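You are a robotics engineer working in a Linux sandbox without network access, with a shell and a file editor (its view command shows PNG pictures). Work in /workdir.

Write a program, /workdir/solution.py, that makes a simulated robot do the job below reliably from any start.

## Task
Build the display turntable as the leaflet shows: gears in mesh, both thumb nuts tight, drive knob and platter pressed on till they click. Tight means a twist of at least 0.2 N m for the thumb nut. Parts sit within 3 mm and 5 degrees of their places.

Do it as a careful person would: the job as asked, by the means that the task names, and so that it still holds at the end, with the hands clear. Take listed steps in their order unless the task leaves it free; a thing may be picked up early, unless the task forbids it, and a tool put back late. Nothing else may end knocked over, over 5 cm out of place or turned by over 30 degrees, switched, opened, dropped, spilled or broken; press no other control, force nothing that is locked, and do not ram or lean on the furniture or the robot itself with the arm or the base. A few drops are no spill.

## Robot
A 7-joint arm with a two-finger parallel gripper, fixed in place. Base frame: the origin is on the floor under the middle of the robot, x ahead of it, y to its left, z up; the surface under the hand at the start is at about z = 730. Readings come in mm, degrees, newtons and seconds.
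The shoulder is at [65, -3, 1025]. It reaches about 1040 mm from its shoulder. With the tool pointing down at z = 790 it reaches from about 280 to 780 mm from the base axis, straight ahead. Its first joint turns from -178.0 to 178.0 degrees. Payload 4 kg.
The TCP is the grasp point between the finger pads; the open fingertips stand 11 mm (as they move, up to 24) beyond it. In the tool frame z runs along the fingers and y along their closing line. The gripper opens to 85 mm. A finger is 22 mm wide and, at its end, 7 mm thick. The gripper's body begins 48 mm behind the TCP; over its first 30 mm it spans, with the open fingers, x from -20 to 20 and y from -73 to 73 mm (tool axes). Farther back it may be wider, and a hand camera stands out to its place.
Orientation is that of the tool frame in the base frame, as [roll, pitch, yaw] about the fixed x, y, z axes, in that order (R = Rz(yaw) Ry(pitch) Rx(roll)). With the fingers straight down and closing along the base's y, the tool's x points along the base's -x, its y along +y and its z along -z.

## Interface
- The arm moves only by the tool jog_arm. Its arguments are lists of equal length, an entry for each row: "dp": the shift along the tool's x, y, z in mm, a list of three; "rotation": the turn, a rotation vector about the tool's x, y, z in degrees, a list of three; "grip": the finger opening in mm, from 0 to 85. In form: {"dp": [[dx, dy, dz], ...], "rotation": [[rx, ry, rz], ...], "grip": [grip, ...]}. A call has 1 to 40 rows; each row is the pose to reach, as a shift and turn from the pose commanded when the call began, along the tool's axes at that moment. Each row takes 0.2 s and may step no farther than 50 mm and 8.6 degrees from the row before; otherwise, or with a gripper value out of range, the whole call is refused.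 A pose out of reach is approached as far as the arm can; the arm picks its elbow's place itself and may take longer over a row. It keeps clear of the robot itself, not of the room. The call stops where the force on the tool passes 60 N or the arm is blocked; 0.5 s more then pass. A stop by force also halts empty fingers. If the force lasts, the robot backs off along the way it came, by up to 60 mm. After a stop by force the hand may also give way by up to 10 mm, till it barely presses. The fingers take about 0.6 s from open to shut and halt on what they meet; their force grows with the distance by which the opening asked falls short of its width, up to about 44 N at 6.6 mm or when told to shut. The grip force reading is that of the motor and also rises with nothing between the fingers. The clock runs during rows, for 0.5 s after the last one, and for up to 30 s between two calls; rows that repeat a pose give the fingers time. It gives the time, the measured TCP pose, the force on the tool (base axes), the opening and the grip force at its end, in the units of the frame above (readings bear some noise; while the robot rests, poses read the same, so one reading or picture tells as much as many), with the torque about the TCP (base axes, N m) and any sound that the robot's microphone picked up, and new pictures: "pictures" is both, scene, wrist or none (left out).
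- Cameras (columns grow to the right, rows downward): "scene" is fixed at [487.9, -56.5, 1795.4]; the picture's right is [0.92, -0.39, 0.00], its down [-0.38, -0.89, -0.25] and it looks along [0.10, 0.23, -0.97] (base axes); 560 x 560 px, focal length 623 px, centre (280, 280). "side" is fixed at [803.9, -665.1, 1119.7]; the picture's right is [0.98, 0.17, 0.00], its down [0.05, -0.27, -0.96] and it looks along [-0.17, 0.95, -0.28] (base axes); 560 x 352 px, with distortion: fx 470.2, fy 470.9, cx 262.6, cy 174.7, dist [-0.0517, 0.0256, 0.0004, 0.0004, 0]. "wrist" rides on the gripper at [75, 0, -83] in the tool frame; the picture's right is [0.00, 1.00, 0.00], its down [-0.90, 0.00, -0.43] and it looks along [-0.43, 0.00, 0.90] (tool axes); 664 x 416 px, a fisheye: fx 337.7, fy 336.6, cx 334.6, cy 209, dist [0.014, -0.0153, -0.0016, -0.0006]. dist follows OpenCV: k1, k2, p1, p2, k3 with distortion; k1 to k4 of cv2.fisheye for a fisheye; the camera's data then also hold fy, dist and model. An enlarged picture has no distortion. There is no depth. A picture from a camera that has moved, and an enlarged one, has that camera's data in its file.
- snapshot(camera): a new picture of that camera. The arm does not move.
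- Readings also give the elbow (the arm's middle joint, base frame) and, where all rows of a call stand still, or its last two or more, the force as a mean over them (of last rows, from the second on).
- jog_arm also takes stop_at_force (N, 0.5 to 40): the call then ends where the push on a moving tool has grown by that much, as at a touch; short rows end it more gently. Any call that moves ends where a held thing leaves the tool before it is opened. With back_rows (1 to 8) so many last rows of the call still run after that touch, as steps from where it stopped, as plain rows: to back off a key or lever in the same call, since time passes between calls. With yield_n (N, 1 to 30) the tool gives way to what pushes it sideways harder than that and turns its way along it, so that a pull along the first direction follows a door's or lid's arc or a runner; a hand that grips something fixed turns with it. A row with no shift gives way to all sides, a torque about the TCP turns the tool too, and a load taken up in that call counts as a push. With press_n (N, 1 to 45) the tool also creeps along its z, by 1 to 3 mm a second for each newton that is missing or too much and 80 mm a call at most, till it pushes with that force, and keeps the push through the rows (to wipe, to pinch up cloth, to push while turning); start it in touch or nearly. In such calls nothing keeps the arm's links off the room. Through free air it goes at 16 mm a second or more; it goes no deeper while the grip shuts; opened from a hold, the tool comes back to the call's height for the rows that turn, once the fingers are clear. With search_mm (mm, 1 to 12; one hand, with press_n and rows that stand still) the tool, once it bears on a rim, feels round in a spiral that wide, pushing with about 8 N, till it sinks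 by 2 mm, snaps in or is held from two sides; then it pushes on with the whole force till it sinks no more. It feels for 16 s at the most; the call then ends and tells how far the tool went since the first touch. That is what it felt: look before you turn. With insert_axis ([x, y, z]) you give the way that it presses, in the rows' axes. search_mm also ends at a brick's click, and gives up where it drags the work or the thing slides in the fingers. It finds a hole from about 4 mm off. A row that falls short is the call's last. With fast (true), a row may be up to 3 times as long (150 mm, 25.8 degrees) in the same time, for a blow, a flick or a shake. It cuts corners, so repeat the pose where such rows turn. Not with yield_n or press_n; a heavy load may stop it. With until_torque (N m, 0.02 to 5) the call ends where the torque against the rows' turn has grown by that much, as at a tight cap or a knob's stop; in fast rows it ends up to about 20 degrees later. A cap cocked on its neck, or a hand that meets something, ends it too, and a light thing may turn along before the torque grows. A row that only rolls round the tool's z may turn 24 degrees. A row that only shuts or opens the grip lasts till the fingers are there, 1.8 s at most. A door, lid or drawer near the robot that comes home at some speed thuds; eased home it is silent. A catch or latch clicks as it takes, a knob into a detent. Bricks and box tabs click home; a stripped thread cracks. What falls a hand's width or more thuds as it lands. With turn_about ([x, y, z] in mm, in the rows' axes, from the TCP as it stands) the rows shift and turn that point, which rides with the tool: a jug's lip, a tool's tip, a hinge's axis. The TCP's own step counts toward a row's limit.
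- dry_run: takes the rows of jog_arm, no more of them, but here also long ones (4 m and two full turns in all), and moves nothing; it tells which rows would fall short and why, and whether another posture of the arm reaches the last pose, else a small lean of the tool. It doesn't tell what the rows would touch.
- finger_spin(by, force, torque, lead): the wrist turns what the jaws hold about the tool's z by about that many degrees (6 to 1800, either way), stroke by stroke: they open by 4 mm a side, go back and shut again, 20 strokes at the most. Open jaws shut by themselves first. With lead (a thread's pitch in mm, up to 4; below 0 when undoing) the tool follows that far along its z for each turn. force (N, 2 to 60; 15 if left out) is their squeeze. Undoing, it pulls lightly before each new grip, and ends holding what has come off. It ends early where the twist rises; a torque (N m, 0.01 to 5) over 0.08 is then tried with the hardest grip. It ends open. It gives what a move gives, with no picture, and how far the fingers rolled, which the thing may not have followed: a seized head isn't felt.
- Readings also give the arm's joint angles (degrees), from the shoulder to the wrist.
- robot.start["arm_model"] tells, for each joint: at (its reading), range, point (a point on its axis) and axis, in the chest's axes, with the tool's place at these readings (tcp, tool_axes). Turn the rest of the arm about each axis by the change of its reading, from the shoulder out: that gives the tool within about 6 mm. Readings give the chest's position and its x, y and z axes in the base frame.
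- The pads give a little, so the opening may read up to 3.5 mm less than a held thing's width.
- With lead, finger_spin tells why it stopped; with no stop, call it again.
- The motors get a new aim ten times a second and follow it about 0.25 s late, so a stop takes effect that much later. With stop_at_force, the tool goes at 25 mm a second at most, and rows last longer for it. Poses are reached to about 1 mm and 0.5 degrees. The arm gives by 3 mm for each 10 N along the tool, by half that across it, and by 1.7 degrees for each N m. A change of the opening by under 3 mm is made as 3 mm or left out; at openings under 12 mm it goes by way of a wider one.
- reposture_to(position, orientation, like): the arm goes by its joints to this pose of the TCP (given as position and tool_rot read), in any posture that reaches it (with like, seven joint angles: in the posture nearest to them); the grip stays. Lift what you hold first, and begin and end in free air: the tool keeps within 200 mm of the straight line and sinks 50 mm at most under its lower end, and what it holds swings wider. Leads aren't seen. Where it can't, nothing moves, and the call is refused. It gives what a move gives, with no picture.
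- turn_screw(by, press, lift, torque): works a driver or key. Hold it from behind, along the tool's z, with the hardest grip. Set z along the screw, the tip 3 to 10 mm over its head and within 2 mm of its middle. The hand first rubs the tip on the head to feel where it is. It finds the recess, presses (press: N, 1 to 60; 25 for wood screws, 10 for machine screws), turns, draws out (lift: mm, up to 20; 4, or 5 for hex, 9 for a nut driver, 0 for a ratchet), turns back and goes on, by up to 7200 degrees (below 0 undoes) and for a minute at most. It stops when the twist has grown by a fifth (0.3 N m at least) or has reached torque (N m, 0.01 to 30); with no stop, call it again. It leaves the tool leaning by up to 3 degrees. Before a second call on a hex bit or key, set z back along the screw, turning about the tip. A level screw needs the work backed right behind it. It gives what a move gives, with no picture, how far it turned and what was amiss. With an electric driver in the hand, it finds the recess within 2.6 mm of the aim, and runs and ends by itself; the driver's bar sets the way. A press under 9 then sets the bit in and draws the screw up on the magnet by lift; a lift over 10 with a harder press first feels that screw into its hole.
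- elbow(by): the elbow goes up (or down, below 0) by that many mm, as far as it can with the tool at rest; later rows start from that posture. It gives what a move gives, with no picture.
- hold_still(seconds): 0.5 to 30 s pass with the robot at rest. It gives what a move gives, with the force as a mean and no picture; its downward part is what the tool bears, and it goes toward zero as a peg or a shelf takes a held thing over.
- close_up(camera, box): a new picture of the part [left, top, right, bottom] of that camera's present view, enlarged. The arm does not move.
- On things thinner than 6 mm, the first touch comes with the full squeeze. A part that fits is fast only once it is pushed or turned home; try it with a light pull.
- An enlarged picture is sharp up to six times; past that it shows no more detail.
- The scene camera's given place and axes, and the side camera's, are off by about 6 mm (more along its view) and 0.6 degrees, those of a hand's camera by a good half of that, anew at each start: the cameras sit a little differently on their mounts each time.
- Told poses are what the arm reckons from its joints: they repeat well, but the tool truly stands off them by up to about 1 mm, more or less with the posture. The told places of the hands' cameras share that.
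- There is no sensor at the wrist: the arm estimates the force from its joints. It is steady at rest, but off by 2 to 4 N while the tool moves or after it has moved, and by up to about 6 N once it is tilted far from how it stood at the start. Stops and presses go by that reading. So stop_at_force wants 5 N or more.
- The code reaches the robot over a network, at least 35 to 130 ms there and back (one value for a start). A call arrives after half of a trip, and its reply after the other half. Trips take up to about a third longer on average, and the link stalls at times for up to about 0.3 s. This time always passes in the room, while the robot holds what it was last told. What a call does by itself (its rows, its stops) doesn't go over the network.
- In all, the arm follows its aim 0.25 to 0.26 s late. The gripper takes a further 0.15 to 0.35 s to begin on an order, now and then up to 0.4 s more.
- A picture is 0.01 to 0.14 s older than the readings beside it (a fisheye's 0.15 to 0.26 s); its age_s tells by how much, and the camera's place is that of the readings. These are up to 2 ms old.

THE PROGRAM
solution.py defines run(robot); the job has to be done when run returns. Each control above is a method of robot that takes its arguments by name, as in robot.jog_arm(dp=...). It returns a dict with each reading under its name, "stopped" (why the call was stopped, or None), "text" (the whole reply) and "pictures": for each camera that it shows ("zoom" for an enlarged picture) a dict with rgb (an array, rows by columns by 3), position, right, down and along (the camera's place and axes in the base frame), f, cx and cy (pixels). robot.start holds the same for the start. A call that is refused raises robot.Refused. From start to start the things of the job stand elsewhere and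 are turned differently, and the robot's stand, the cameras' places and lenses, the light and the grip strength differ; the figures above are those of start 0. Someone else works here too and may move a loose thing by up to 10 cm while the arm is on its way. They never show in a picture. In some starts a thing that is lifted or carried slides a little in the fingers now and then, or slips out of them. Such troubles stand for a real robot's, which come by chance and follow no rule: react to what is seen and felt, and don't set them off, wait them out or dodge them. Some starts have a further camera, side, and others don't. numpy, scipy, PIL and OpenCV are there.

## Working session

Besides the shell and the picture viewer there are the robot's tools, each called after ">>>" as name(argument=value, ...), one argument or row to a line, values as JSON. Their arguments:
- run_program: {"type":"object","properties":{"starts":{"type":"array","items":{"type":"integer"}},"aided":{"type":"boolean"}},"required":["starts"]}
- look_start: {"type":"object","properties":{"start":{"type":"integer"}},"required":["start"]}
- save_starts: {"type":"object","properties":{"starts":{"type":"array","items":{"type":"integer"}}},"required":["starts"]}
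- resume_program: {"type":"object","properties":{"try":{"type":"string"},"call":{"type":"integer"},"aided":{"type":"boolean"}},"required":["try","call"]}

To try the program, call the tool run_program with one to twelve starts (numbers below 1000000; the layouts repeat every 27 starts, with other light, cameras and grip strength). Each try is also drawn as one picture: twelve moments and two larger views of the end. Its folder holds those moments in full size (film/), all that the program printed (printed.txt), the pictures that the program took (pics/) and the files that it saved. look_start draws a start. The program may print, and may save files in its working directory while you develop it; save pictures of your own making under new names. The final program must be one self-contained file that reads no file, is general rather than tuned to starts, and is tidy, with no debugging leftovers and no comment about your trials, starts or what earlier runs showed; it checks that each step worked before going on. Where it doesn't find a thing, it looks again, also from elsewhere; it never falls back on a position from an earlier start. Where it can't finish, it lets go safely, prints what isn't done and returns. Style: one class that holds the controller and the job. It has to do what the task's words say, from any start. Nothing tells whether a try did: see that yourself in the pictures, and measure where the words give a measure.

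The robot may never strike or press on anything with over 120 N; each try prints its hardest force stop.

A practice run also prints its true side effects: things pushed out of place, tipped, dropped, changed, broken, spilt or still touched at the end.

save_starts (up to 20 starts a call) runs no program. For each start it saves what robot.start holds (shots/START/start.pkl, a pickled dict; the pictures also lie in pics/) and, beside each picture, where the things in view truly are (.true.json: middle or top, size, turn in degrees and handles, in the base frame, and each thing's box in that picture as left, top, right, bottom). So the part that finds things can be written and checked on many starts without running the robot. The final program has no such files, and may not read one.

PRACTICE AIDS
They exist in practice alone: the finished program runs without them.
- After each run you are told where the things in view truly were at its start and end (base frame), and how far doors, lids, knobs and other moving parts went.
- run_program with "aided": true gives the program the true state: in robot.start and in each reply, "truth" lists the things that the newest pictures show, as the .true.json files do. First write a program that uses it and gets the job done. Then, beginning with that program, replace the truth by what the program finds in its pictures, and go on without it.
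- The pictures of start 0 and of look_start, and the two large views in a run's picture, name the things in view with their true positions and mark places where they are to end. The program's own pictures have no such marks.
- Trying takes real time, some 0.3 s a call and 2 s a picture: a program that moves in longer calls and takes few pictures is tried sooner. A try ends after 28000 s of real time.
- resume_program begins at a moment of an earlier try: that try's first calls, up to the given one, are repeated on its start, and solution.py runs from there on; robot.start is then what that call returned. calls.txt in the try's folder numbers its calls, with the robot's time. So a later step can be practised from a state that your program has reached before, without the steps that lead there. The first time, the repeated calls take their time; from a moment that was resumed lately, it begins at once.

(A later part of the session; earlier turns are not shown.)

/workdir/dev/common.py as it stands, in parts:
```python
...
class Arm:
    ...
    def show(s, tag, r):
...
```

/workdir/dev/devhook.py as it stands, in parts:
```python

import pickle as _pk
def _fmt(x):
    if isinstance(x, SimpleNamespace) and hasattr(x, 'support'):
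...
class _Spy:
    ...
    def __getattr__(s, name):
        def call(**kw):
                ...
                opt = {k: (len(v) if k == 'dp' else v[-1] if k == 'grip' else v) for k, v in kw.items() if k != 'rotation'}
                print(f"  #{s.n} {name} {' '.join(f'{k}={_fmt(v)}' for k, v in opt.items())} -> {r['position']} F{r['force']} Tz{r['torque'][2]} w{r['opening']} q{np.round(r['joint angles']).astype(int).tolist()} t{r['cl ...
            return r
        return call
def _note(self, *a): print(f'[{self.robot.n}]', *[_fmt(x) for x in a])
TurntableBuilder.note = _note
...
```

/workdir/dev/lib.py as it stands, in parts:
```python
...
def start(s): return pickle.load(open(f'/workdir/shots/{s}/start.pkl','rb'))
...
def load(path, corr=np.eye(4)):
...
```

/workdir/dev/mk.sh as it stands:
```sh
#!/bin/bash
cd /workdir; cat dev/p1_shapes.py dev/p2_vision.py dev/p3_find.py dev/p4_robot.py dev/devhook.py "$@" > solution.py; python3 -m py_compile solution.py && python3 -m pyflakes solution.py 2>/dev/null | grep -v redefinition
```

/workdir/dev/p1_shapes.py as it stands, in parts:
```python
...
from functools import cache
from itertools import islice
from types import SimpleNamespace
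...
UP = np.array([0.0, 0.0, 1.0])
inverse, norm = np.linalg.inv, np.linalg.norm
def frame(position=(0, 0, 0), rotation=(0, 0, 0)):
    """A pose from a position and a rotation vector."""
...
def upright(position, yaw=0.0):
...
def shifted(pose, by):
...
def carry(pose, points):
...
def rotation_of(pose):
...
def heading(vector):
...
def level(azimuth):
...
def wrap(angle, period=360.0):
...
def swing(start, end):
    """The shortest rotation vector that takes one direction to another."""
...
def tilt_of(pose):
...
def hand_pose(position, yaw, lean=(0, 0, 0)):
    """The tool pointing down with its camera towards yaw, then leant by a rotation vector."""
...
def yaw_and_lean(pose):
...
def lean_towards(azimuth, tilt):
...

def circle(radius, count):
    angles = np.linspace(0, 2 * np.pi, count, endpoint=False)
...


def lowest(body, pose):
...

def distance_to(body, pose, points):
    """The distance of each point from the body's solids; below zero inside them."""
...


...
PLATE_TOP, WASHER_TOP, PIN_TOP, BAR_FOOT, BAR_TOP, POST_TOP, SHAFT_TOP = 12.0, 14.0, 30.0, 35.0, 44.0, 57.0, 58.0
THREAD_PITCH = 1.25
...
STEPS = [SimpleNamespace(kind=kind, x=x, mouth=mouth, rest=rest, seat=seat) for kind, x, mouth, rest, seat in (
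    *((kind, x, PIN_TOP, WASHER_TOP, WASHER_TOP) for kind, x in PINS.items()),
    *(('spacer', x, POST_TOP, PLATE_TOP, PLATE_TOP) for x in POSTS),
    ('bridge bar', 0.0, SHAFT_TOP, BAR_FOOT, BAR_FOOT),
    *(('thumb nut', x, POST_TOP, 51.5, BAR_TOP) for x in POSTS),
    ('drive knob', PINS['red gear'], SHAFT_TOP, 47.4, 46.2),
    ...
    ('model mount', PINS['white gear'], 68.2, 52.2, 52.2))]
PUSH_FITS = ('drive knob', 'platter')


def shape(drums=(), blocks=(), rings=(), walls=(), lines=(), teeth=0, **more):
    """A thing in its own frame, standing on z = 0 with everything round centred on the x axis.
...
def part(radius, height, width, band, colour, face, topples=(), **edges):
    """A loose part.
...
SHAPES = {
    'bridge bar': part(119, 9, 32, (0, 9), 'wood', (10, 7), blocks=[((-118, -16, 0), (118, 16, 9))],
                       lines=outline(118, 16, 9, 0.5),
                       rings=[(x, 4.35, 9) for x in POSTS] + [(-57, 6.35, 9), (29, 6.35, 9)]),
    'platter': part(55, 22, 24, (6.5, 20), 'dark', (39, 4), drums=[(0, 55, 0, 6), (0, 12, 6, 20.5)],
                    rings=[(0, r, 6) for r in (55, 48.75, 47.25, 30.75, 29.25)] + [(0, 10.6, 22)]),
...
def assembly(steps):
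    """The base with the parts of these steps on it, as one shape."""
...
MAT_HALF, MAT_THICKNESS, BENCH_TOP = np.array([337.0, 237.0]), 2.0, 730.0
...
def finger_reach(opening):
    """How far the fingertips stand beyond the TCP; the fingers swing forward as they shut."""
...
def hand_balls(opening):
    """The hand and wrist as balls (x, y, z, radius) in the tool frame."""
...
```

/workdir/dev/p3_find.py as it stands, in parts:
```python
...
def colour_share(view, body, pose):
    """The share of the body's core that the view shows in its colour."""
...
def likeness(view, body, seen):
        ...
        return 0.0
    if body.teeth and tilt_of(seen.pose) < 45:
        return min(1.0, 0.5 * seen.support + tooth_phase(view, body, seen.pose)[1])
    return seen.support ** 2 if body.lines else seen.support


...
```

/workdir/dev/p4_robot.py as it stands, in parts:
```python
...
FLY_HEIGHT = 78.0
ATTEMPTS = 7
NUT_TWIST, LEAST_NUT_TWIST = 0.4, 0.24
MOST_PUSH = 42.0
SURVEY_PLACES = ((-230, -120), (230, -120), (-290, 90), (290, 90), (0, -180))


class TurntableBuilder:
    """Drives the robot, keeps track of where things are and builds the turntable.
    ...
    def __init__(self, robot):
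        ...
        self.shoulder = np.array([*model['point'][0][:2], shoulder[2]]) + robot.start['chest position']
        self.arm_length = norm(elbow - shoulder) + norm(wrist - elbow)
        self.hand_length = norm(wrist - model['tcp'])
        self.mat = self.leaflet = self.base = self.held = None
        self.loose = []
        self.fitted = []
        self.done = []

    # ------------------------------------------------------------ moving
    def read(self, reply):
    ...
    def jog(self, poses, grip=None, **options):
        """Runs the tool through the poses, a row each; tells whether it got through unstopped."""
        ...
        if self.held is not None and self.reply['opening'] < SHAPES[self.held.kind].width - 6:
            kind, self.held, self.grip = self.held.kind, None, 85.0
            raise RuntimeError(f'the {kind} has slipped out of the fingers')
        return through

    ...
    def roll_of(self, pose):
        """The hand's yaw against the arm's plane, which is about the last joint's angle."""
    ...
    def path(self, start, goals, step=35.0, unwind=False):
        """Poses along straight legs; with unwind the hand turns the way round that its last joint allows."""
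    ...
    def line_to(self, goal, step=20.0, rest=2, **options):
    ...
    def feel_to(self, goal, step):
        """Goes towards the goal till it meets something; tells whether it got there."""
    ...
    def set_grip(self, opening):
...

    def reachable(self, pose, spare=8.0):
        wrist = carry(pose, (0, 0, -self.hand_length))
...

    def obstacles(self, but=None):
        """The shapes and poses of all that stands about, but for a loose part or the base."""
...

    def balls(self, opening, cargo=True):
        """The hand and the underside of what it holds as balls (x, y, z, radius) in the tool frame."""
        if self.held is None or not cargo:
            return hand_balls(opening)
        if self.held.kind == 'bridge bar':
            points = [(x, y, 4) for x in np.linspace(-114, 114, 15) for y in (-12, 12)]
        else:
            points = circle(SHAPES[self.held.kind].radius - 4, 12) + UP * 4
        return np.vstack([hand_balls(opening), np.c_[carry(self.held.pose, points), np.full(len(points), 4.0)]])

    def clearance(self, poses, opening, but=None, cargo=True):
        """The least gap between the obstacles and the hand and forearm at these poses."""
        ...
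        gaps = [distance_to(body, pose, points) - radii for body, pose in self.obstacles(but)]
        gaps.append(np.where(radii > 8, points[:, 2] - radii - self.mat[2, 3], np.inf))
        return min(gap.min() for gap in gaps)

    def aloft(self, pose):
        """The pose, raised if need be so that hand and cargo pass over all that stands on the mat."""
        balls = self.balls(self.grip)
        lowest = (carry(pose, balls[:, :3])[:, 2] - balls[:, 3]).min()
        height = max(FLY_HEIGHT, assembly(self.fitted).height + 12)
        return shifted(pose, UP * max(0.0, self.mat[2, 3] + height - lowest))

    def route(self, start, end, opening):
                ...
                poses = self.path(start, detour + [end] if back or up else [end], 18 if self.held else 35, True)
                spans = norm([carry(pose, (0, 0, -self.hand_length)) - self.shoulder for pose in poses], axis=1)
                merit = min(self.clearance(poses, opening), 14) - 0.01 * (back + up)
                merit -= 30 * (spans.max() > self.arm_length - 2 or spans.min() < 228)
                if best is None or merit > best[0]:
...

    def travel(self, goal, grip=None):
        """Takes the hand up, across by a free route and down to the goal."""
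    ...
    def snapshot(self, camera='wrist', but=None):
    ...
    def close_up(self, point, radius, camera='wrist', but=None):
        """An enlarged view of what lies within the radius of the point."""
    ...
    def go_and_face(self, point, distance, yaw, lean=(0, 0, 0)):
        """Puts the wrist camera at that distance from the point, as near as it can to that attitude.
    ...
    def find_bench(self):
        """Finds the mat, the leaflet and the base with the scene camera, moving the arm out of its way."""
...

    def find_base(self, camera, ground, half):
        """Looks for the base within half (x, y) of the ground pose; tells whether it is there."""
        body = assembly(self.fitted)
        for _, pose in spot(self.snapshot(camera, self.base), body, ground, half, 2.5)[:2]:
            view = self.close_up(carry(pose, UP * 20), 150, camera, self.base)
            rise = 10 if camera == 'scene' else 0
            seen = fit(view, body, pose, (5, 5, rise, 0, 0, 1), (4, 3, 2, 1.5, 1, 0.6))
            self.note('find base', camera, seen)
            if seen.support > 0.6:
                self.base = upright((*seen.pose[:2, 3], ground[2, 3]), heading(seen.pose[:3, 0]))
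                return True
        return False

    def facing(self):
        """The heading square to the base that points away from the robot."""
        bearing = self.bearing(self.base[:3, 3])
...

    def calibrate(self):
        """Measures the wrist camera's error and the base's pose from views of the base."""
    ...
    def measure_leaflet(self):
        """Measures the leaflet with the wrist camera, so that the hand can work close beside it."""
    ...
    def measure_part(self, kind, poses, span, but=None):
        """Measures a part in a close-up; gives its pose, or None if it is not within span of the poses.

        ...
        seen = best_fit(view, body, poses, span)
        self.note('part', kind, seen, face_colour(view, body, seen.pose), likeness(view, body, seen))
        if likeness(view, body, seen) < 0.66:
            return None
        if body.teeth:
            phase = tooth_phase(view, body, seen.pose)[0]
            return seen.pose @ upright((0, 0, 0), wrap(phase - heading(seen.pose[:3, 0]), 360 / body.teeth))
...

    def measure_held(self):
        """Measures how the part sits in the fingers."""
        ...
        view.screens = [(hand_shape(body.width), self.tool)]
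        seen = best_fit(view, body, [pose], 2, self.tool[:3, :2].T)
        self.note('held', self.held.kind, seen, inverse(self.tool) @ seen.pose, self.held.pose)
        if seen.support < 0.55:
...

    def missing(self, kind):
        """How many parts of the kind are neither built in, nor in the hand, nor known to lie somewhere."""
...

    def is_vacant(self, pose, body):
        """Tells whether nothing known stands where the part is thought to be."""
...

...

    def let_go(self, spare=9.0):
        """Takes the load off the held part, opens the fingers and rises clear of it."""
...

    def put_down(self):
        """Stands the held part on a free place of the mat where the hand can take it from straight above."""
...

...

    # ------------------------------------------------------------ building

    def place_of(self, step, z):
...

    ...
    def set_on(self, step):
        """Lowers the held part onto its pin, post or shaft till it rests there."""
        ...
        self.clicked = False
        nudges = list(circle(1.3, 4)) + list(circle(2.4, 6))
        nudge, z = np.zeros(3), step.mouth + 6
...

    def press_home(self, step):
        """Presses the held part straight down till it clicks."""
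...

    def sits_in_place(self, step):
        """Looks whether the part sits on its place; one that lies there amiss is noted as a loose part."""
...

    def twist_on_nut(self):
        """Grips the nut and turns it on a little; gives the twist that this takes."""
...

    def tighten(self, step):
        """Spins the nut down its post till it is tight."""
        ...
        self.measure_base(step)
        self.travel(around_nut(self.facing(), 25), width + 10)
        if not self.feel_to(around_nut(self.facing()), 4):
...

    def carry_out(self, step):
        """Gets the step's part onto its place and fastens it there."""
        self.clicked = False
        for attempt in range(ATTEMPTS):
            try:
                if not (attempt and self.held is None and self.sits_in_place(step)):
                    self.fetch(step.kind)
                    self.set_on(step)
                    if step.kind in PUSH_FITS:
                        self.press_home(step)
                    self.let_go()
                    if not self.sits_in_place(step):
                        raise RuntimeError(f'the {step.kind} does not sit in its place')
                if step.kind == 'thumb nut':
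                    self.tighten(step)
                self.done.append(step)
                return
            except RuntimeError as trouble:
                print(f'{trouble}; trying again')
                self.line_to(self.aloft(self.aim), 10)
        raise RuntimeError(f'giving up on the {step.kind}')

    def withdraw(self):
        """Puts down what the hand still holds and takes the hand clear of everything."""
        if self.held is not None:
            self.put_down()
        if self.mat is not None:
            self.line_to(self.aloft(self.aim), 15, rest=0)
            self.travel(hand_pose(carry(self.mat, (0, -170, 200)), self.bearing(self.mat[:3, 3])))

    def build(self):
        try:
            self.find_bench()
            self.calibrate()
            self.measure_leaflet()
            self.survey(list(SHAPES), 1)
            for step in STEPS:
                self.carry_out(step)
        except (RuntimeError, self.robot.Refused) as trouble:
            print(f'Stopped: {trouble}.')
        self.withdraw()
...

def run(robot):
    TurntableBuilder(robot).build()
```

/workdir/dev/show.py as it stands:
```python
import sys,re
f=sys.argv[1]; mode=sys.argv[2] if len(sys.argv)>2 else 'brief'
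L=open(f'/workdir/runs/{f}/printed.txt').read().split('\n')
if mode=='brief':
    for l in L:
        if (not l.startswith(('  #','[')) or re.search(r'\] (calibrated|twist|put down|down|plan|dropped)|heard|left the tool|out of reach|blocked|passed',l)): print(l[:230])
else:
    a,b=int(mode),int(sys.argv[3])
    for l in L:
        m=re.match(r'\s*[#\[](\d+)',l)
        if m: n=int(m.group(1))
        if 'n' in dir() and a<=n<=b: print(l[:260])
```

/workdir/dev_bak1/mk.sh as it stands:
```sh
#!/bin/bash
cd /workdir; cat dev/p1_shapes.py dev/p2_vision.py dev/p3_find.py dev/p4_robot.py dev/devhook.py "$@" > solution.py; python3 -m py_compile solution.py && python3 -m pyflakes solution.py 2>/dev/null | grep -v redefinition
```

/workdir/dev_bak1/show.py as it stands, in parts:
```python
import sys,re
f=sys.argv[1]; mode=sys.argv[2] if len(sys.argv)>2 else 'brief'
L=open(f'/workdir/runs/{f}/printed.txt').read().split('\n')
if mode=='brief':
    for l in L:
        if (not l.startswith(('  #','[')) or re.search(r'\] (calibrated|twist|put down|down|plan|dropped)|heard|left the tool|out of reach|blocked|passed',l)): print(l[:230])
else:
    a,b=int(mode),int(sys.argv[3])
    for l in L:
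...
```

```bash
cd /workdir; cp dev/p4_robot.py dev/old_p4b.py; python3 - <<'EOF'
import re
s=open('dev/p4_robot.py').read()
def sub(old,new,count=1):
    global s
    assert s.count(old)>=1, old
    assert count!=1 or s.count(old)==1, ('many',old)
    s=s.replace(old,new)
def between(start,end,new):
    global s
    a=s.index(start); b=s.index(end,a)
    s=s[:a]+new+s[b:]

sub("""SURVEY_PLACES = ((-230, -120), (230, -120), (-290, 90), (290, 90), (0, -180))
""","""SURVEY_PLACES = ((-230, -120), (230, -120), (-290, 90), (290, 90), (0, -180))
SURVEY_VIEWS = ((270, 0), (220, 70), (320, -70))
""")
sub("""        self.arm_length = norm(elbow - shoulder) + norm(wrist - elbow)
""","""        self.upper_arm, self.forearm = norm(elbow - shoulder), norm(wrist - elbow)
""")
sub("""        self.loose = []
        self.fitted = []
""","""        self.loose = []
        self.lost_at = {}
        self.fitted = []
""")
sub("""            kind, self.held, self.grip = self.held.kind, None, 85.0
""","""            kind, self.held, self.grip = self.held.kind, None, 85.0
            self.lost_at[kind] = self.tool[:3, 3]
""")
between("    def reachable(self","    def obstacles",'''    def reach_to(self, pose):
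        """The vector from the shoulder to the wrist when the tool is at the pose."""
        return carry(pose, (0, 0, -self.hand_length)) - self.shoulder

    def reachable(self, pose, spare=8.0):
        """Tells whether the arm, with its elbow up, gets the tool to the pose within its joints' ranges."""
        reach = self.reach_to(pose)
        span = norm(reach)
        if not 235 < span < self.upper_arm + self.forearm - spare or abs(self.roll_of(pose)) > 155:
            return False
        dip = np.arccos((span ** 2 + self.forearm ** 2 - self.upper_arm ** 2) / (2 * span * self.forearm))
        forearm = Rotation.from_euler('ZY', [np.arctan2(reach[1], reach[0]), np.arccos(reach[2] / span) + dip])
        twist, bend, roll = (forearm.inv() * Rotation.from_matrix(pose[:3, :3])).as_euler('ZYZ', degrees=True)
        return bend < 112 and abs(wrap(roll + 180 * (abs(twist) < 90))) < 160

''')
between("    def balls(self","    def clearance",'''    def balls(self, opening, cargo=True):
        """The hand and what it holds as balls (x, y, z, radius) in the tool frame."""
        if self.held is None or not cargo:
            return hand_balls(opening)
        hull = SHAPES[self.held.kind].hull
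        points = carry(self.held.pose, np.vstack([hull, hull[::2] * (0.5, 0.5, 1)]))
        return np.vstack([hand_balls(opening), np.c_[points, np.ones(len(points))]])

''')
sub("""        lowest = (carry(pose, balls[:, :3])[:, 2] - balls[:, 3]).min()
        height = max(FLY_HEIGHT, assembly(self.fitted).height + 12)
        return shifted(pose, UP * max(0.0, self.mat[2, 3] + height - lowest))
""","""        bottom = (carry(pose, balls[:, :3])[:, 2] - balls[:, 3]).min()
        height = max(FLY_HEIGHT, assembly(self.fitted).height + 12)
        return shifted(pose, UP * max(0.0, self.mat[2, 3] + height - bottom))
""")
sub("""                spans = norm([carry(pose, (0, 0, -self.hand_length)) - self.shoulder for pose in poses], axis=1)
""","""                spans = norm([self.reach_to(pose) for pose in poses], axis=1)
""")
sub("spans.max() > self.arm_length - 2","spans.max() > self.upper_arm + self.forearm - 2")
between("    def find_base(self","    def facing",'''    def find_base(self, camera, ground, half):
        """Looks for the base within half (x, y) of the ground pose; tells whether it is there."""
        body = assembly(self.fitted)
        slack = (5, 5, 10 if camera == 'scene' else 0, 0, 0, 1)
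        for _, pose in spot(self.snapshot(camera, self.base), body, ground, half)[:5]:
            view = self.close_up(carry(pose, UP * 20), 150, camera, self.base)
            seen = max((fit(view, body, pose @ upright((0, 0, 0), yaw), slack, (4, 3, 2, 1.5, 1, 0.6))
                        for yaw in (0, 180)), key=lambda seen: seen.support)
            self.note('find base', camera, seen)
            if seen.support > (0.5 if self.fitted else 0.6):
                self.base = upright((*seen.pose[:2, 3], ground[2, 3]), heading(seen.pose[:3, 0]))
                return True
        return False

''')
sub("""        if seen.support > 0.6:
            self.base = seen.pose
""","""        if seen.support > 0.45:
            self.base = seen.pose
""")
sub("face_colour(view, body, seen.pose), likeness(view, body, seen))","colour_share(view, body, seen.pose), likeness(view, body, seen))")
sub("""        if body.teeth:
            phase = tooth_phase(view, body, seen.pose)[0]""","""        if body.teeth and tilt_of(seen.pose) < 45:
            phase = tooth_phase(view, body, seen.pose)[0]""")
sub("""        seen = best_fit(view, body, [pose], 2, self.tool[:3, :2].T)
""","""        seen = best_fit(view, body, [shifted(pose, -UP * slide) for slide in (0, 3, 6, 9)], 2, self.tool[:3, :2].T)
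""")
between("    def is_vacant(self","    def let_go",'''    def is_vacant(self, body, pose):
        """Tells whether nothing known stands where the part is thought to be."""
        inner = carry(pose, 0.6 * body.hull + 0.4 * body.hull.mean(axis=0))
        return min(distance_to(*obstacle, inner).min() for obstacle in self.obstacles()) > 0.5

    def note_parts(self, view, kind, ground, half, fallen):
        """Notes each new part of the kind that the view shows on the ground and that a close-up bears out."""
        body = SHAPES[kind]
        places = (pose for _, pose in spot(view, body, ground, half, fallen)
                  if colour_share(view, body, pose) > 0.4 and self.is_vacant(body, pose))
        for rank, pose in enumerate(islice(places, 4)):
            seen = best_fit(view, body, resting_poses(body, pose, self.mat), 5)
            if likeness(view, body, seen) < (0.35 if self.missing(kind) and (body.teeth or fallen) and not rank else 0.55):
                continue
            self.note('candidate', kind, seen, likeness(view, body, seen))
            poses = [seen.pose] + resting_poses(body, seen.pose, self.mat)
            pose = self.measure_part(kind, poses + [flipped(body, seen.pose)] * (180 in body.topples), 4)
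            if pose is None or not self.is_vacant(body, pose):
                continue
            if not self.missing(kind):
                self.forget(min((thing for thing in self.loose if thing.kind == kind),
                                key=lambda thing: norm(thing.pose[:3, 3] - pose[:3, 3])))
            self.loose.append(SimpleNamespace(kind=kind, pose=pose))
            if not self.missing(kind):
                return

    def look_around(self, centre, half, kinds, dropped=None):
        """Looks for parts of these kinds within half of the centre; a dropped one may lie anyhow, also on the base."""
        view = self.snapshot()
        grounds = [(upright((*centre[:2], self.mat[2, 3]), heading(self.mat[:3, 0])), (half, half))]
        for kind in kinds:
            self.note_parts(view, kind, *grounds[0], False)
        if norm((centre - self.base[:3, 3])[:2]) < 250:
            heights = {PLATE_TOP, *(step.seat + SHAPES[step.kind].drums[0][3] if step.x else BAR_TOP
                                    for step in self.fitted if step.kind in ('white gear', 'bridge bar', 'platter'))}
            grounds += [(self.base @ frame(UP * z), (125, 55)) for z in sorted(heights)]
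        for ground, fallen in product(grounds, (False, True)) if dropped else ():
            if self.missing(dropped) and (SHAPES[dropped].topples or not fallen):
                self.note_parts(view, dropped, *ground, fallen)

    def forget(self, thing):
        self.loose = [other for other in self.loose if other is not thing]

    def survey(self, places, views, dropped=None):
        """Looks at one place after another till no part is missing, or none of the dropped kind."""
        for distance, turn in views:
            for place in sorted(places, key=lambda place: norm(place - self.tool[:3, 3])):
                kinds = [kind for kind in SHAPES if self.missing(kind)]
                if not kinds or dropped and dropped not in kinds:
                    return
                if self.go_and_face(place, distance, self.bearing(place) + turn):
                    self.look_around(place, 220, [kind for kind in kinds if kind != dropped], dropped)

    def mat_places(self):
        return [carry(self.mat, (x, y, 0)) for x, y in SURVEY_PLACES]

    def search(self, kind):
        """Looks for a missing part from several sides: where it went missing, then all over the mat."""
        if kind in self.lost_at:
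            self.survey([np.r_[self.lost_at.pop(kind)[:2], self.mat[2, 3]]], SURVEY_VIEWS, kind)
        self.survey(self.mat_places() + [self.base[:3, 3]], SURVEY_VIEWS, kind)

    # ------------------------------------------------------------ picking up and putting down

    def grasp_pose(self, body, pose, tool):
        """The tool, so turned, placed where its pads cover the most of the part's band; None if they cannot."""
        tip, gap, axis = finger_reach(body.width), body.width / 2 + 8, pose[:3, 2]
        band = carry(pose, np.outer(np.linspace(*body.band, 25), UP))
        offsets = np.array(list(product(np.arange(-14.0, 14.5), [0], tip + np.arange(-20, 6, 0.25))))
        origins = band[12] - carry(tool, offsets)
        corners = carry(tool, list(product((-11, 11), (-gap, gap), (tip, tip - 35))))
        free = origins[:, 2] + corners[:, 2].min() > max(self.mat[2, 3], lowest(body, pose)) + 1.5
        if body.radius > body.width / 2 or tool[:3, 2] @ axis < 0:
            free &= (origins - band[0]) @ axis + (corners @ axis).min() > 1.7
        on_pad = offsets[:, None] + carry(inverse(tool), band - band[12])
        cover = ((np.abs(on_pad[..., 0]) < 10) & (on_pad[..., 2] < tip)).mean(axis=1) * free
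        best = np.argmax(cover - 0.002 * norm(offsets - (0, 0, tip - 10), axis=1))
        return shifted(tool, origins[best]) if cover[best] * np.ptp(body.band) > 4 else None

    def grasp_options(self, thing):
        """The ways to take the part: its pose, and the hand's yaw and its lean towards that yaw."""
        body, pose, bearing = SHAPES[thing.kind], thing.pose, self.bearing(thing.pose[:3, 3])
        if body.lines:
            return product([pose], heading(pose[:3, 0]) + np.array([0, 180]), [0])
        if tilt_of(pose) < 25:
            return [*product([pose], bearing + np.arange(-135, 136, 15), [0]),
                    *product([pose], bearing + np.arange(-60, 61, 15), range(8, 73, 4))]
        yaws = bearing + np.arange(-150, 151, 30) if tilt_of(pose) > 155 else heading(pose[:3, 2]) + np.array([0, 180])
        return product([pose] + [flipped(body, pose)] * (thing.kind == 'spacer'), yaws, range(-45, 66, 5))

    def plan_grasp(self, thing, keep=None):
        """The best free grasp: along the part's axis if there is one, else as near to that as can be."""
        body, bearing, options, best = SHAPES[thing.kind], self.bearing(thing.pose[:3, 3]), [], None
        for pose, yaw, tilt in self.grasp_options(thing):
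            tool = hand_pose((0, 0, 0), yaw, lean_towards(yaw, tilt))
            if abs(pose[2, 2]) > 0.9:
                tool = frame(rotation=swing(UP, pose[:3, 2] * np.sign(pose[2, 2]))) @ tool
            aslant = abs(lean_to_stand(inverse(tool) @ pose))
            cost = aslant / 6 + 4 * (aslant > 1) + abs(wrap(yaw - bearing)) / 60
            if keep is not None:
                cost += (abs(wrap(yaw - keep.yaw)) + abs(tilt - keep.tilt)) / 15
            options.append(SimpleNamespace(cost=cost, pose=pose, yaw=yaw, tilt=tilt, tool=tool))
        for option in sorted(options, key=lambda option: option.cost):
            if best is not None and option.cost > best.cost:
                break
            grasp, lean = self.grasp_pose(body, option.pose, option.tool), abs(option.tilt)
            if grasp is None:
                continue
            near = shifted(grasp, 32 * (UP if tilt_of(option.pose) < 25 else -grasp[:3, 2]))
            above = shifted(grasp, UP * (80 - lean / 3) - grasp[:3, 2] * lean * 0.7)
            for spare in (16, 9) if self.reachable(grasp) and self.reachable(above) else ():
                gap = self.clearance([grasp, near, above], body.width + spare, but=thing)
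                cost = option.cost + 0.3 * max(0, 16 - gap) + 2 * max(0, 6 - gap) + (16 - spare) / 5
                if gap > 1.5 and (best is None or cost < best.cost):
                    best = SimpleNamespace(**{**vars(option), 'cost': cost}, grasp=grasp, near=near, above=above,
                                           opening=body.width + spare, gap=gap)
        if best is None:
            raise RuntimeError(f'there is no free grasp on the {thing.kind}')
        return best

    def approach(self, kind):
        """Takes the hand over a part of the kind and measures it there; gives the part and the grasp."""
        for _ in range(4):
            if self.missing(kind):
                self.search(kind)
            things = [thing for thing in self.loose if thing.kind == kind]
            if not things:
                break
            thing = min(things, key=lambda thing: norm(thing.pose[:3, 3] - self.shoulder))
            plan = self.plan_grasp(thing)
            self.note('plan', kind, thing.pose, plan.yaw, plan.tilt, plan.gap, plan.opening)
            self.travel(plan.above, plan.opening)
            pose = self.measure_part(kind, [thing.pose] + resting_poses(SHAPES[kind], thing.pose, self.mat), 12, thing)
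            if pose is None:
                self.forget(thing)
                self.lost_at[kind] = thing.pose[:3, 3]
            else:
                thing.pose = pose
            self.look_around(thing.pose[:3, 3], 130,
                             [each for each in SHAPES if any(step.kind == each for step in STEPS[len(self.done):])])
            if any(other is thing for other in self.loose):
                return thing, self.plan_grasp(thing, plan)
        raise RuntimeError(f'the {kind} is not to be found')

    def pick(self, kind):
        """Picks up a part of the kind."""
        body = SHAPES[kind]
        thing, plan = self.approach(kind)
        if norm(rotation_of(inverse(self.aim) @ plan.above)) > 8:
            self.travel(plan.above)
        self.line_to(plan.near, rest=0, grip=plan.opening)
        if not self.feel_to(plan.grasp, 4):
            raise RuntimeError(f'the fingers have met something at the {kind}')
        self.set_grip(0)
        if not -4.5 < self.reply['opening'] - body.width < 2.5:
            self.set_grip(plan.opening)
            raise RuntimeError(f'the fingers have not closed on the {kind}')
        self.held = SimpleNamespace(kind=kind, pose=inverse(self.tool) @ plan.pose)
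        self.held.pose[1, 3] = 0
        self.forget(thing)
        lifted = shifted(plan.grasp, UP * 25)
        self.jog(self.path(self.aim, [lifted], 8) + self.path(lifted, [plan.above], 20) + [plan.above] * 2)
        self.measure_held()

    def holding(self, point, yaw):
        """The tool pose that has the held part upright with its foot at the point, turned to yaw."""
        return upright(point, yaw) @ inverse(self.held.pose)

    def part_yaw(self, hand_yaw):
        """The yaw of the held part, upright, when the hand's camera is towards hand_yaw."""
        return hand_yaw - yaw_and_lean(inverse(self.held.pose))[0]

''')
between("    def put_down(self","    # ------------------------------------------------------------ building",'''    def lowered(self, yaw, tilt):
        """The tool pose, with that yaw and lean, at which the held part touches down about the origin."""
        tool = hand_pose((0, 0, 0), yaw, lean_towards(yaw, tilt))
        hull = carry(tool @ self.held.pose, SHAPES[self.held.kind].hull)
        return shifted(tool, -np.r_[hull[:, :2].mean(axis=0), hull[:, 2].min()])

    def plan_put_down(self):
        """The tool pose that sets the held part on a free place of the mat where it is easy to take anew.

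        The part stands there if the hand can lean far enough for that, or nearly; else it lies on its side.
        """
        body, standing, best = SHAPES[self.held.kind], lean_to_stand(self.held.pose), None
        balls = np.array([ball for ball in hand_balls(body.width + 16) if ball[3] > 8])
        for off in (0, 7, 14, 21, 90):
            tilt = standing - np.sign(standing) * off
            if (carry(self.lowered(0, tilt), balls[:, :3])[:, 2] - balls[:, 3]).min() > 4.5:
                break
        margin = (body.radius, body.width) if body.lines else body.radius + 20
        places = level_grid(self.mat, MAT_HALF - margin, 25.0).reshape(-1, 3)
        costs = np.abs(norm(places - self.shoulder, axis=1) - 690) / 30 + norm(places - self.tool[:3, 3], axis=1) / 60
        for place, cost in zip(places[np.argsort(costs)], np.sort(costs)):
            bearing = self.bearing(place)
            for yaw in heading(self.mat[:3, 0]) + np.array([0, 180]) if body.lines else bearing + np.arange(-135, 136, 45):
                worth = -cost - abs(wrap(yaw - bearing)) / 45
                goal = shifted(self.lowered(yaw, tilt), place)
                toward = heading(-(goal @ self.held.pose)[:3, 2]) if off == 90 else yaw if body.lines else bearing
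                again = hand_pose(place + UP * 35, toward, lean_towards(toward, 50 * (off == 90)))
                if (best is None or worth + 25 > best[0]) and all(map(self.reachable, (
                        goal, shifted(goal, UP * 80), again, shifted(again, UP * 90)))):
                    gap = min(self.clearance([goal], body.width + 16, ground=False),
                              self.clearance([again], body.width + 16, cargo=False, ground=False))
                    if gap > 4 and (best is None or worth + min(gap, 25) > best[0]):
                        best = worth + min(gap, 25), goal
        if best is None:
            raise RuntimeError(f'there is no free place for the {self.held.kind}')
        return best[1]

    def put_down(self):
        goal, kind = self.plan_put_down(), self.held.kind
        self.travel(shifted(goal, UP * 30))
        self.feel_to(shifted(goal, -UP * 2), 2)
        pose = resting_poses(SHAPES[kind], self.tool @ self.held.pose, self.mat)[0]
        self.note('put down', self.tool @ self.held.pose)
        self.let_go(16)
        self.loose.append(SimpleNamespace(kind=kind, pose=pose))

    def fetch(self, kind):
        """Ends with a part of the kind square in the fingers; one that had to be taken aslant is taken anew."""
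        for _ in range(5):
            if self.held is not None:
                self.put_down()
            self.pick(kind)
            if tilt_of(frame(rotation=(180, 0, 0)) @ self.held.pose) < 6:
                return
        raise RuntimeError(f'the {kind} does not sit square in the fingers')

''')
sub("""    def clearance(self, poses, opening, but=None, cargo=True):""","""    def clearance(self, poses, opening, but=None, cargo=True, ground=True):""")
sub("""        gaps.append(np.where(radii > 8, points[:, 2] - radii - self.mat[2, 3], np.inf))
""","""        if ground:
            gaps.append((points[:, 2] - radii - self.mat[2, 3])[radii > 8])
""")
between("        nudges = list(circle(1.3, 4))","    def press_home",'''        z, aside, wobble, jams = step.mouth + 6, np.zeros(3), 0.0, 0
        for nudge in (*circle(1.3, 4), *circle(2.4, 6)):
            self.line_to(self.holding(self.place_of(step, z) + aside, yaw))
            heights = np.r_[np.arange(z, step.rest - 2.5, -0.7 if jams else -1.5)[1:], [step.rest - 2.5] * 3]
            self.jog([self.holding(self.place_of(step, height) + aside + level(70 * row) * wobble, yaw)
                      for row, height in enumerate(heights)], stop_at_force=13 if jams else 9)
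            z = carry(inverse(self.base) @ self.tool, self.held.pose[:3, 3])[2]
            self.note('down', inverse(self.base) @ self.tool @ self.held.pose)
            if z < step.rest + 1.8:
                return
            if z > step.mouth - 3:
                aside = nudge
            elif jams == 4:
                break
            else:
                jams, wobble = jams + 1, 0.9
                yaw += 110 / body.teeth if body.teeth else 0
            z += 3
        raise RuntimeError(f'the {step.kind} does not go on')

''')
between("    def sits_in_place","    def twist_on_nut",'''    def height_in_place(self, step):
        """Looks at the part's place; gives the height of its foot there, or None if it does not sit there.

        A part that lies there amiss is noted as a loose part.
        """
        others = [other for other in self.fitted if other is not step]
        self.fitted = others + [step]
        self.travel(self.aloft(hand_pose(self.place_of(step, 70) - level(self.facing()) * 45, self.facing())))
        self.fitted = others
        heights = {step.seat, step.rest, (step.seat + step.rest) / 2, step.seat + 7, step.mouth}
        pose = self.measure_part(step.kind, [self.base @ frame((step.x, 0, z)) for z in sorted(heights)], 3)
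        if pose is None:
            return None
        x, y, z = carry(inverse(self.base), pose[:3, 3])
        if (np.hypot(x - step.x, y) < 2.5 and z < step.rest + 2.5 and tilt_of(pose) < 5
                and (self.clicked or step.kind not in PUSH_FITS)):
            self.fitted.append(step)
            return z
        self.loose.append(SimpleNamespace(kind=step.kind, pose=pose))
        return None

''')
between("    def tighten(self","        self.travel(around_nut",'''    def tighten(self, step, height):
        """Spins the nut down its post from that height till it is tight."""
        width, turned, torque = SHAPES[step.kind].width, 0.0, NUT_TWIST

        def around_nut(yaw, lift=0.0):
            foot = max(height - turned / 360 * THREAD_PITCH, step.seat)
            return hand_pose(self.place_of(step, foot + 3.3 + finger_reach(width) + lift), yaw)

''')
between("    def carry_out(self","def run(robot)",'''    def carry_out(self, step):
        """Gets the step's part onto its place and fastens it there."""
        self.clicked = False
        for attempt in range(ATTEMPTS):
            try:
                height = self.height_in_place(step) if attempt and self.held is None else None
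                if height is None:
                    self.fetch(step.kind)
                    self.set_on(step)
                    if step.kind in PUSH_FITS:
                        self.press_home(step)
                    self.lost_at[step.kind] = self.tool[:3, 3]
                    self.let_go()
                    height = self.height_in_place(step)
                if height is not None and step.kind == 'thumb nut':
                    self.tighten(step, height)
                    self.line_to(self.aloft(self.aim), 15, rest=0)
                    height = self.height_in_place(step)
                if height is None or height > step.seat + 2.5:
                    raise RuntimeError(f'the {step.kind} does not sit in its place')
                self.lost_at.pop(step.kind, None)
                self.done.append(step)
                return
            except RuntimeError as trouble:
                print(f'{trouble}; trying again')
                self.note('TROUBLE', trouble)
                self.line_to(self.aloft(self.aim), 10)
        raise RuntimeError(f'giving up on the {step.kind}')

    def withdraw(self):
        """Puts down what the hand still holds and takes the hand clear of everything."""
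        if self.held is not None:
            self.put_down()
        if self.mat is not None:
            self.line_to(self.aloft(self.aim), 15, rest=0)
            self.travel(hand_pose(carry(self.mat, (0, -170, 200)), self.bearing(self.mat[:3, 3])))

    def assemble(self):
        self.find_bench()
        self.calibrate()
        self.measure_leaflet()
        self.survey(self.mat_places(), SURVEY_VIEWS[:1])
        for step in STEPS:
            self.carry_out(step)

    def build(self):
        for stage in (self.assemble, self.withdraw):
            try:
                stage()
            except (RuntimeError, self.robot.Refused) as trouble:
                print(f'Stopped: {trouble}.')
        undone = [step.kind for step in STEPS[len(self.done):]]
        print('Not done: ' + ', '.join(undone) if undone else 'The turntable is built.')


''')
open('dev/p4_robot.py','w').write(s)

s=open('dev/p1_shapes.py').read()
sub("from itertools import islice","from itertools import islice, product")
sub('''def circle(radius, count):''','''def lean_to_stand(pose):
    """The lean of the hand towards its camera at which a part, so posed in the tool frame, stands upright."""
    return float(np.degrees(np.arctan2(pose[0, 2], -pose[2, 2])))


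def circle(radius, count):''')
sub('''def distance_to(body''','''def flipped(body, pose):
    return pose @ frame(UP * body.height, (180, 0, 0))


def distance_to(body''')
open('dev/p1_shapes.py','w').write(s)

s=open('dev/devhook.py').read()
sub("import pickle as _pk\n","_LOG = open('log.txt', 'w', buffering=1)\n")
sub("""t{r['clock']}", extra or '')""","""t{r['clock']}", extra or '', file=_LOG)""")
sub("*[_fmt(x) for x in a])","*[_fmt(x) for x in a], file=_LOG)")
open('dev/devhook.py','w').write(s)

s=open('dev/show.py').read()
sub("printed.txt","log.txt")
sub("calibrated|twist","TROUBLE|calibrated|twist")
open('dev/show.py','w').write(s)
EOF
dev/mk.sh; rm -f log.txt; python3 - <<'EOF'
import pickle,numpy as np,os
os.chdir('/tmp')
exec(open('/workdir/solution.py').read())
class R: start=pickle.load(open('/workdir/shots/0/start.pkl','rb'))
b=TurntableBuilder(R())
print(b.upper_arm,b.forearm,b.reachable(b.tool))
import re
# compare analytic wrist angles with logged ones
def ang(pose):
    reach=b.reach_to(pose); span=norm(reach)
    dip = np.arccos((span ** 2 + b.forearm ** 2 - b.upper_arm ** 2) / (2 * span * b.forearm))
    forearm = Rotation.from_euler('ZY', [np.arctan2(reach[1], reach[0]), np.arccos(reach[2] / span) + dip])
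    t,be,r=(forearm.inv() * Rotation.from_matrix(pose[:3, :3])).as_euler('ZYZ', degrees=True)
    return t,be,wrap(r+180*(abs(t)<90))
print(ang(b.tool), R.start['joint angles'])
b.mat=upright((600,200,732))
import time
for k,body in SHAPES.items():
    t=time.time()
    pose=upright((500,0,732))
    g=b.grasp_pose(body,pose,hand_pose((0,0,0),0))
    g2=b.grasp_pose(body,pose,hand_pose((0,0,0),0,lean_towards(0,40)))
    print(k,np.round(g[:3,3]-(500,0,732+finger_reach(body.width)),2), None if g2 is None else np.round(carry(g2,(0,0,finger_reach(body.width)))-(500,0,732),1), round(time.time()-t,3))
EOF
```

```text
420.72438721804565 314.44468511965664 True
(np.float64(0.05252142039325346), np.float64(69.08683197789867), np.float64(-119.39969356336223)) [60.9, 20.1, 0.6, 90.7, -0.3, 69.1, 119.7]
bridge bar [0.   0.   1.75] [ 8.  -0.   8.9] 0.006
platter [0.   0.   8.25] [ 7.3 -0.  15.5] 0.003
white gear [0.   0.   9.75] [ 8.1 -0.  16.8] 0.003
yellow gear [0.   0.   9.75] [ 8.1 -0.  16.8] 0.004
red gear [0.   0.   9.75] [ 8.1 -0.  16.8] 0.004
drive knob [0.   0.   3.25] [ 6.8 -0.  10.4] 0.003
model mount [0.   0.   4.25] [ 7.3 -0.  11.4] 0.003
thumb nut [0.   0.   2.75] [ 8.1 -0.   9.8] 0.003
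spacer [0.   0.   3.75] [ 6.6 -0.  10.9] 0.003
```

```bash
cd /workdir; python3 - <<'EOF'
s=open('dev/p4_robot.py').read()
a=s.index("            heights = {PLATE_TOP, *(step.seat"); b=s.index("        for ground, fallen in product")
s=s[:a]+"""            heights = [PLATE_TOP] + [SHELVES[step.kind] for step in self.fitted if step.kind in SHELVES]
            grounds += [(self.base @ frame(UP * z), (125, 55)) for z in heights]
"""+s[b:]
open('dev/p4_robot.py','w').write(s)
s=open('dev/p1_shapes.py').read()
s=s.replace("""PUSH_FITS = ('drive knob', 'platter')
""","""PUSH_FITS = ('drive knob', 'platter')
# The built-in parts on which another may come to lie, and at what height.
SHELVES = {'white gear': 22.0, 'bridge bar': BAR_TOP, 'platter': 52.2}
""")
open('dev/p1_shapes.py','w').write(s)
EOF
dev/mk.sh
```

```text
(no output)
```

>>> run_program(
  starts=[0,5],
)

```text
start 0: the program ran to its end; ended at 967 s after 361 calls; force stops 0; side effects: none; picture: runs/013_start0/film.png
truly, at the start (base frame, mm): turntable base middle [647.0, 270.0, 760.0], turned 150.0 degrees; red gear middle [456.0, 512.0, 754.0], turned 70.0 degrees; yellow gear middle [363.0, 398.0, 742.0], turned -141.0 degrees; white gear middle [487.0, 425.0, 754.0], turned -141.0 degrees; bridge bar middle [527.0, 237.0, 736.0], turned -45.0 degrees; spacer middle [290.0, 426.0, 743.0], turned -159.0 degrees; spacer middle [447.0, 372.0, 743.0], turned 82.0 degrees; model mount middle [721.0, 92.0, 765.0], turned 86.0 degrees; thumb nut middle [414.0, 263.0, 738.0], turned 11.0 degrees; thumb nut middle [641.0, 88.0, 738.0], turned -140.0 degrees; drive knob middle [779.0, 5.0, 742.0], turned -111.0 degrees; platter middle [887.0, 126.0, 743.0], turned 170.0 degrees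; yellow lead middle [227.0, 587.0, 732.0]; yellow plug middle [328.0, 660.0, 736.0], turned -45.0 degrees; yellow plug middle [299.0, 688.0, 736.0], turned -45.0 degrees; blue lead middle [152.0, 661.0, 732.0]
truly, at the end (base frame, mm): turntable base middle [647.0, 270.0, 760.0], turned 150.0 degrees; red gear middle [696.0, 242.0, 768.0], turned -4.0 degrees; yellow gear middle [665.0, 259.0, 756.0], turned 164.0 degrees; white gear middle [622.0, 285.0, 768.0], turned -123.0 degrees; bridge bar middle [647.0, 271.0, 771.0], turned 150.0 degrees; spacer middle [735.0, 218.0, 755.0], turned 154.0 degrees; spacer middle [558.0, 323.0, 755.0], turned 96.0 degrees; model mount middle [622.0, 285.0, 817.0], turned 138.0 degrees; thumb nut middle [736.0, 218.0, 782.0], turned -82.0 degrees; thumb nut middle [558.0, 322.0, 782.0], turned -125.0 degrees; drive knob middle [696.0, 242.0, 788.0], turned -96.0 degrees; platter middle [622.0, 285.0, 789.0], turned -139.0 degrees; leaflet middle [738.0, 448.0, 865.0], turned -45.0 degrees
the fingers have not closed on the spacer; trying again
The turntable is built.

start 5: the program ran to its end; ended at 987 s after 366 calls; force stops 0; side effects: none; picture: runs/013_start5/film.png
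truly, at the start (base frame, mm): turntable base middle [522.0, 347.0, 760.0], turned -40.0 degrees; red gear middle [409.0, 575.0, 754.0], turned -14.0 degrees; yellow gear middle [296.0, 299.0, 742.0], turned 69.0 degrees; white gear middle [234.0, 423.0, 754.0], turned 162.0 degrees; bridge bar middle [445.0, 276.0, 736.0], turned -41.0 degrees; spacer middle [392.0, 460.0, 743.0], turned -150.0 degrees; spacer middle [343.0, 594.0, 743.0], turned 103.0 degrees; model mount middle [895.0, 285.0, 765.0], turned 57.0 degrees; thumb nut middle [594.0, 180.0, 738.0], turned -132.0 degrees; thumb nut middle [792.0, 81.0, 738.0], turned -41.0 degrees; drive knob middle [419.0, 199.0, 742.0], turned 44.0 degrees; platter middle [647.0, 70.0, 743.0], turned -50.0 degrees
truly, at the end (base frame, mm): turntable base middle [522.0, 347.0, 760.0], turned -40.0 degrees; red gear middle [479.0, 384.0, 768.0], turned -97.0 degrees; yellow gear middle [506.0, 361.0, 756.0], turned 13.0 degrees; white gear middle [544.0, 328.0, 768.0], turned 143.0 degrees; bridge bar middle [522.0, 347.0, 771.0], turned -40.0 degrees; spacer middle [444.0, 413.0, 755.0], turned 146.0 degrees; spacer middle [601.0, 280.0, 755.0], turned 88.0 degrees; model mount middle [545.0, 328.0, 817.0], turned 58.0 degrees; thumb nut middle [444.0, 414.0, 782.0], turned 135.0 degrees; thumb nut middle [601.0, 280.0, 782.0], turned -134.0 degrees; drive knob middle [479.0, 384.0, 788.0], turned 20.0 degrees; platter middle [544.0, 328.0, 789.0], turned -8.0 degrees; leaflet middle [665.0, 449.0, 865.0], turned -46.0 degrees
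the thumb nut has slipped out of the fingers; trying again
The turntable is built.
```

```bash
cd /workdir; python3 dev/show.py 013_start0; echo; python3 dev/show.py 013_start5
```

```text
  #14 elbow by=300 -> [610.8, 308.2, 894.7] F[-2.5, -1.0, -1.7] Tz0.14 w85.2 q[46, 57, 16, 49, 11, 81, 21] t26.1 ['out of reach, approached as far as the arm can: row 1']
[18] calibrated (1.58 2.12 -12.30 | yaw -0.42 tip 0.02 0.17) [-0.17, 0.02, -0.42] (646.65 270.56 732.33 | yaw 150.09 tip 0.00 0.00) 0.17
[41] plan white gear (484.90 425.04 732.66 | yaw -50.17 tip 0.00 0.00) 44.99 0 44.61 34
[57] down (28.51 -0.34 13.93 | yaw 175.30 tip 0.20 0.10)
[62] plan yellow gear (363.14 398.13 732.45 | yaw -50.48 tip 0.00 0.00) 52.69 0 37.44 34
[78] down (-22.50 0.07 19.82 | yaw 107.43 tip -0.12 0.05)
[80] down (-22.41 0.29 14.13 | yaw 114.33 tip 0.73 0.07)
[85] plan red gear (455.05 512.77 732.20 | yaw -49.86 tip 0.00 0.00) 52.37 0 33.41 34
[101] down (-56.84 0.60 13.86 | yaw 85.46 tip -0.09 -0.11)
[106] plan spacer (289.43 425.50 732.13 | yaw -45.00 tip 0.00 0.00) 61.65 0 39.63 34
[114] TROUBLE the fingers have not closed on the spacer
[117] plan spacer (289.70 426.38 732.34 | yaw -45.00 tip 0.00 0.00) 61.67 0 39.83 34
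[121] plan spacer (355.25 428.65 732.27 | yaw -45.00 tip 0.00 0.00) 55.42 0 39.76 34
[137] down (-103.27 0.35 11.79 | yaw 124.79 tip -0.07 -0.07)
[142] plan spacer (445.30 371.97 732.24 | yaw -45.00 tip 0.00 0.00) 43.97 0 16.88 34
[158] down (102.88 -0.05 12.09 | yaw -179.09 tip -0.00 0.20)
[163] plan bridge bar (526.33 237.08 732.52 | yaw -44.48 tip 0.00 0.00) -44.48 0 11.37 48
[179] down (-0.08 -0.41 44.03 | yaw -0.20 tip 0.00 0.10)
[181] down (0.09 -0.08 44.33 | yaw 0.30 tip -0.00 0.10)
[183] down (-0.15 -0.72 35.53 | yaw -0.20 tip 0.00 0.20)
[188] plan thumb nut (413.59 261.79 732.46 | yaw -45.00 tip 0.00 0.00) 36.49 0 39.54 42
[204] down (-103.54 0.84 51.16 | yaw 98.53 tip 0.16 0.12)
[219] twist 0.39 2181.00
[222] plan thumb nut (641.64 88.93 732.08 | yaw -45.00 tip 0.00 0.00) 8.67 0 32.84 42
[238] down (102.60 0.44 51.24 | yaw -143.75 tip 0.10 -0.20)
[253] twist 0.25 2165.00
[256] plan drive knob (779.32 6.70 731.89 | yaw -45.00 tip 4.47 -4.47) 0.52 8 37.64 52
[266] put down (674.92 33.80 732.51 | yaw -42.66 tip 0.12 -0.53)
[269] plan drive knob (674.92 33.80 732.33 | yaw -42.66 tip 0.00 -0.00) 3.13 0 25.81 52
[285] down (-56.93 -0.31 47.49 | yaw 179.53 tip -0.00 -0.00)
  #291 jog_arm dp=4 grip=0.00 -> [697.0, 242.6, 804.3] F[-4.3, -4.4, 18.5] Tz0.19 w35.5 q[20, 64, -3, 44, 3, 72, -7] t855.8 ['heard: snap']
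[297] plan platter (888.18 126.10 732.12 | yaw -45.00 tip 0.00 0.00) 8.64 24 42.02 40
[307] put down (497.83 422.71 732.25 | yaw -9.80 tip -0.00 -0.00)
[310] plan platter (497.83 422.71 732.33 | yaw -9.80 tip 0.00 -0.00) 43.97 0 40.74 40
[326] down (28.45 -0.08 47.72 | yaw -144.35 tip 0.20 -0.10)
  #332 jog_arm dp=4 grip=0.00 -> [621.7, 285.1, 810.2] F[-3.8, -3.2, 22.0] Tz0.11 w23.6 q[23, 56, -10, 61, 10, 63, 27] t926.5 ['heard: snap']
[338] plan model mount (721.43 92.53 732.00 | yaw -45.00 tip 0.00 0.00) 7.95 0 41.04 48
[354] down (28.55 -0.56 51.74 | yaw -143.17 tip 0.20 0.10)


  #4 elbow by=300 -> [437.5, 55.6, 1060.6] F[-1.0, 0.8, -0.2] Tz-0.04 w85.3 q[0, 11, -10, 92, 2, 77, 170] t5.0 ['out of reach, approached as far as the arm can: row 1']
  #17 elbow by=300 -> [467.9, 402.2, 882.1] F[-2.2, 0.9, 0.5] Tz0.05 w85.3 q[61, 50, 9, 66, 18, 73, -72] t32.3 ['out of reach, approached as far as the arm can: row 1']
[19] calibrated (-4.79 0.76 5.52 | yaw -0.73 tip 0.22 0.07) [-0.08, 0.22, -0.73] (522.16 346.47 732.06 | yaw -40.38 tip 0.00 0.00) 0.14
[58] plan white gear (233.22 422.83 732.14 | yaw -47.42 tip 0.00 0.00) 67.73 0 45.91 34
[74] down (29.13 0.27 14.13 | yaw -25.54 tip 0.10 -0.30)
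[79] plan yellow gear (295.67 299.11 732.21 | yaw -44.19 tip 0.00 0.00) 51.77 0 45.97 34
[95] down (-21.30 0.09 14.10 | yaw -63.22 tip 0.09 -0.02)
[100] plan red gear (409.52 574.89 732.08 | yaw -44.21 tip 0.00 0.00) 43.70 0 17.63 34
[116] down (-56.72 0.46 13.84 | yaw -86.68 tip -0.10 -0.10)
[121] plan spacer (391.42 460.65 731.75 | yaw -45.24 tip 0.00 0.00) 69.27 0 17.44 34
[137] down (-103.06 -0.20 12.07 | yaw -69.67 tip 0.00 0.00)
[142] plan spacer (342.99 593.37 731.94 | yaw -45.24 tip 0.00 0.00) 64.51 0 33.62 34
[158] down (102.91 0.22 11.97 | yaw -20.07 tip 0.05 -0.26)
[163] plan bridge bar (444.92 276.60 732.38 | yaw -40.53 tip 0.00 0.00) -40.53 0 24.97 48
[179] down (-0.27 0.66 44.25 | yaw -0.18 tip 0.00 -0.00)
[181] down (0.30 0.24 35.15 | yaw 0.12 tip -0.10 -0.10)
[186] plan thumb nut (593.36 179.52 732.15 | yaw -45.24 tip 0.00 0.00) 18.60 0 21.14 42
[202] down (-103.23 -0.46 50.96 | yaw -64.01 tip -0.01 0.06)
[217] twist 0.22 2182.00
[222] twist 0.27 2353.00
[225] plan thumb nut (791.71 81.55 731.41 | yaw -45.24 tip 6.13 -6.19) 6.35 12 35.98 42
  #235 jog_arm dp=18 grip=0.00 stop_at_force=9 -> [656.4, 189.7, 781.4] F[-1.7, 1.1, -0.7] Tz-0.1 w0.0 q[16, 51, -3, 80, 4, 37, -3] t616.5 ['stopped in row 7: the held thing left the tool; the commanded pose is ']
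[235] TROUBLE the thumb nut has slipped out of the fingers
[241] plan thumb nut (654.46 189.34 732.04 | yaw -45.41 tip 0.00 0.00) 17.66 0 34.97 42
[257] down (103.10 -0.32 51.57 | yaw -62.98 tip -0.20 -0.20)
[272] twist 0.28 2181.00
[275] plan drive knob (419.14 198.96 732.02 | yaw -45.24 tip 0.00 0.00) 28.98 0 40.64 52
[291] down (-56.99 -0.01 47.08 | yaw -28.91 tip 0.00 -0.14)
  #296 jog_arm dp=4 grip=0.00 -> [479.8, 383.8, 804.0] F[-6.1, -2.5, 22.9] Tz-0.02 w35.6 q[43, 49, 0, 78, 0, 52, -37] t881.1 ['heard: snap']
[302] plan platter (646.22 69.75 732.00 | yaw -45.24 tip 0.00 0.00) 6.78 0 44.70 40
[318] down (29.38 -0.15 47.71 | yaw 37.91 tip 0.10 -0.20)
  #324 jog_arm dp=4 grip=0.00 -> [545.0, 327.9, 808.8] F[-4.2, -1.8, 22.7] Tz0.1 w23.7 q[28, 51, -11, 74, 10, 55, 9] t921.2 ['heard: snap']
[330] plan model mount (895.02 284.83 731.93 | yaw -45.24 tip 0.00 0.00) 48.83 36 9.95 48
[340] put down (654.54 189.14 731.98 | yaw -76.48 tip 0.02 -0.08)
[343] plan model mount (654.54 189.14 732.06 | yaw -76.48 tip 0.00 -0.00) 17.64 0 33.74 48
[359] down (29.11 0.15 52.22 | yaw -4.23 tip -0.10 0.00)
```

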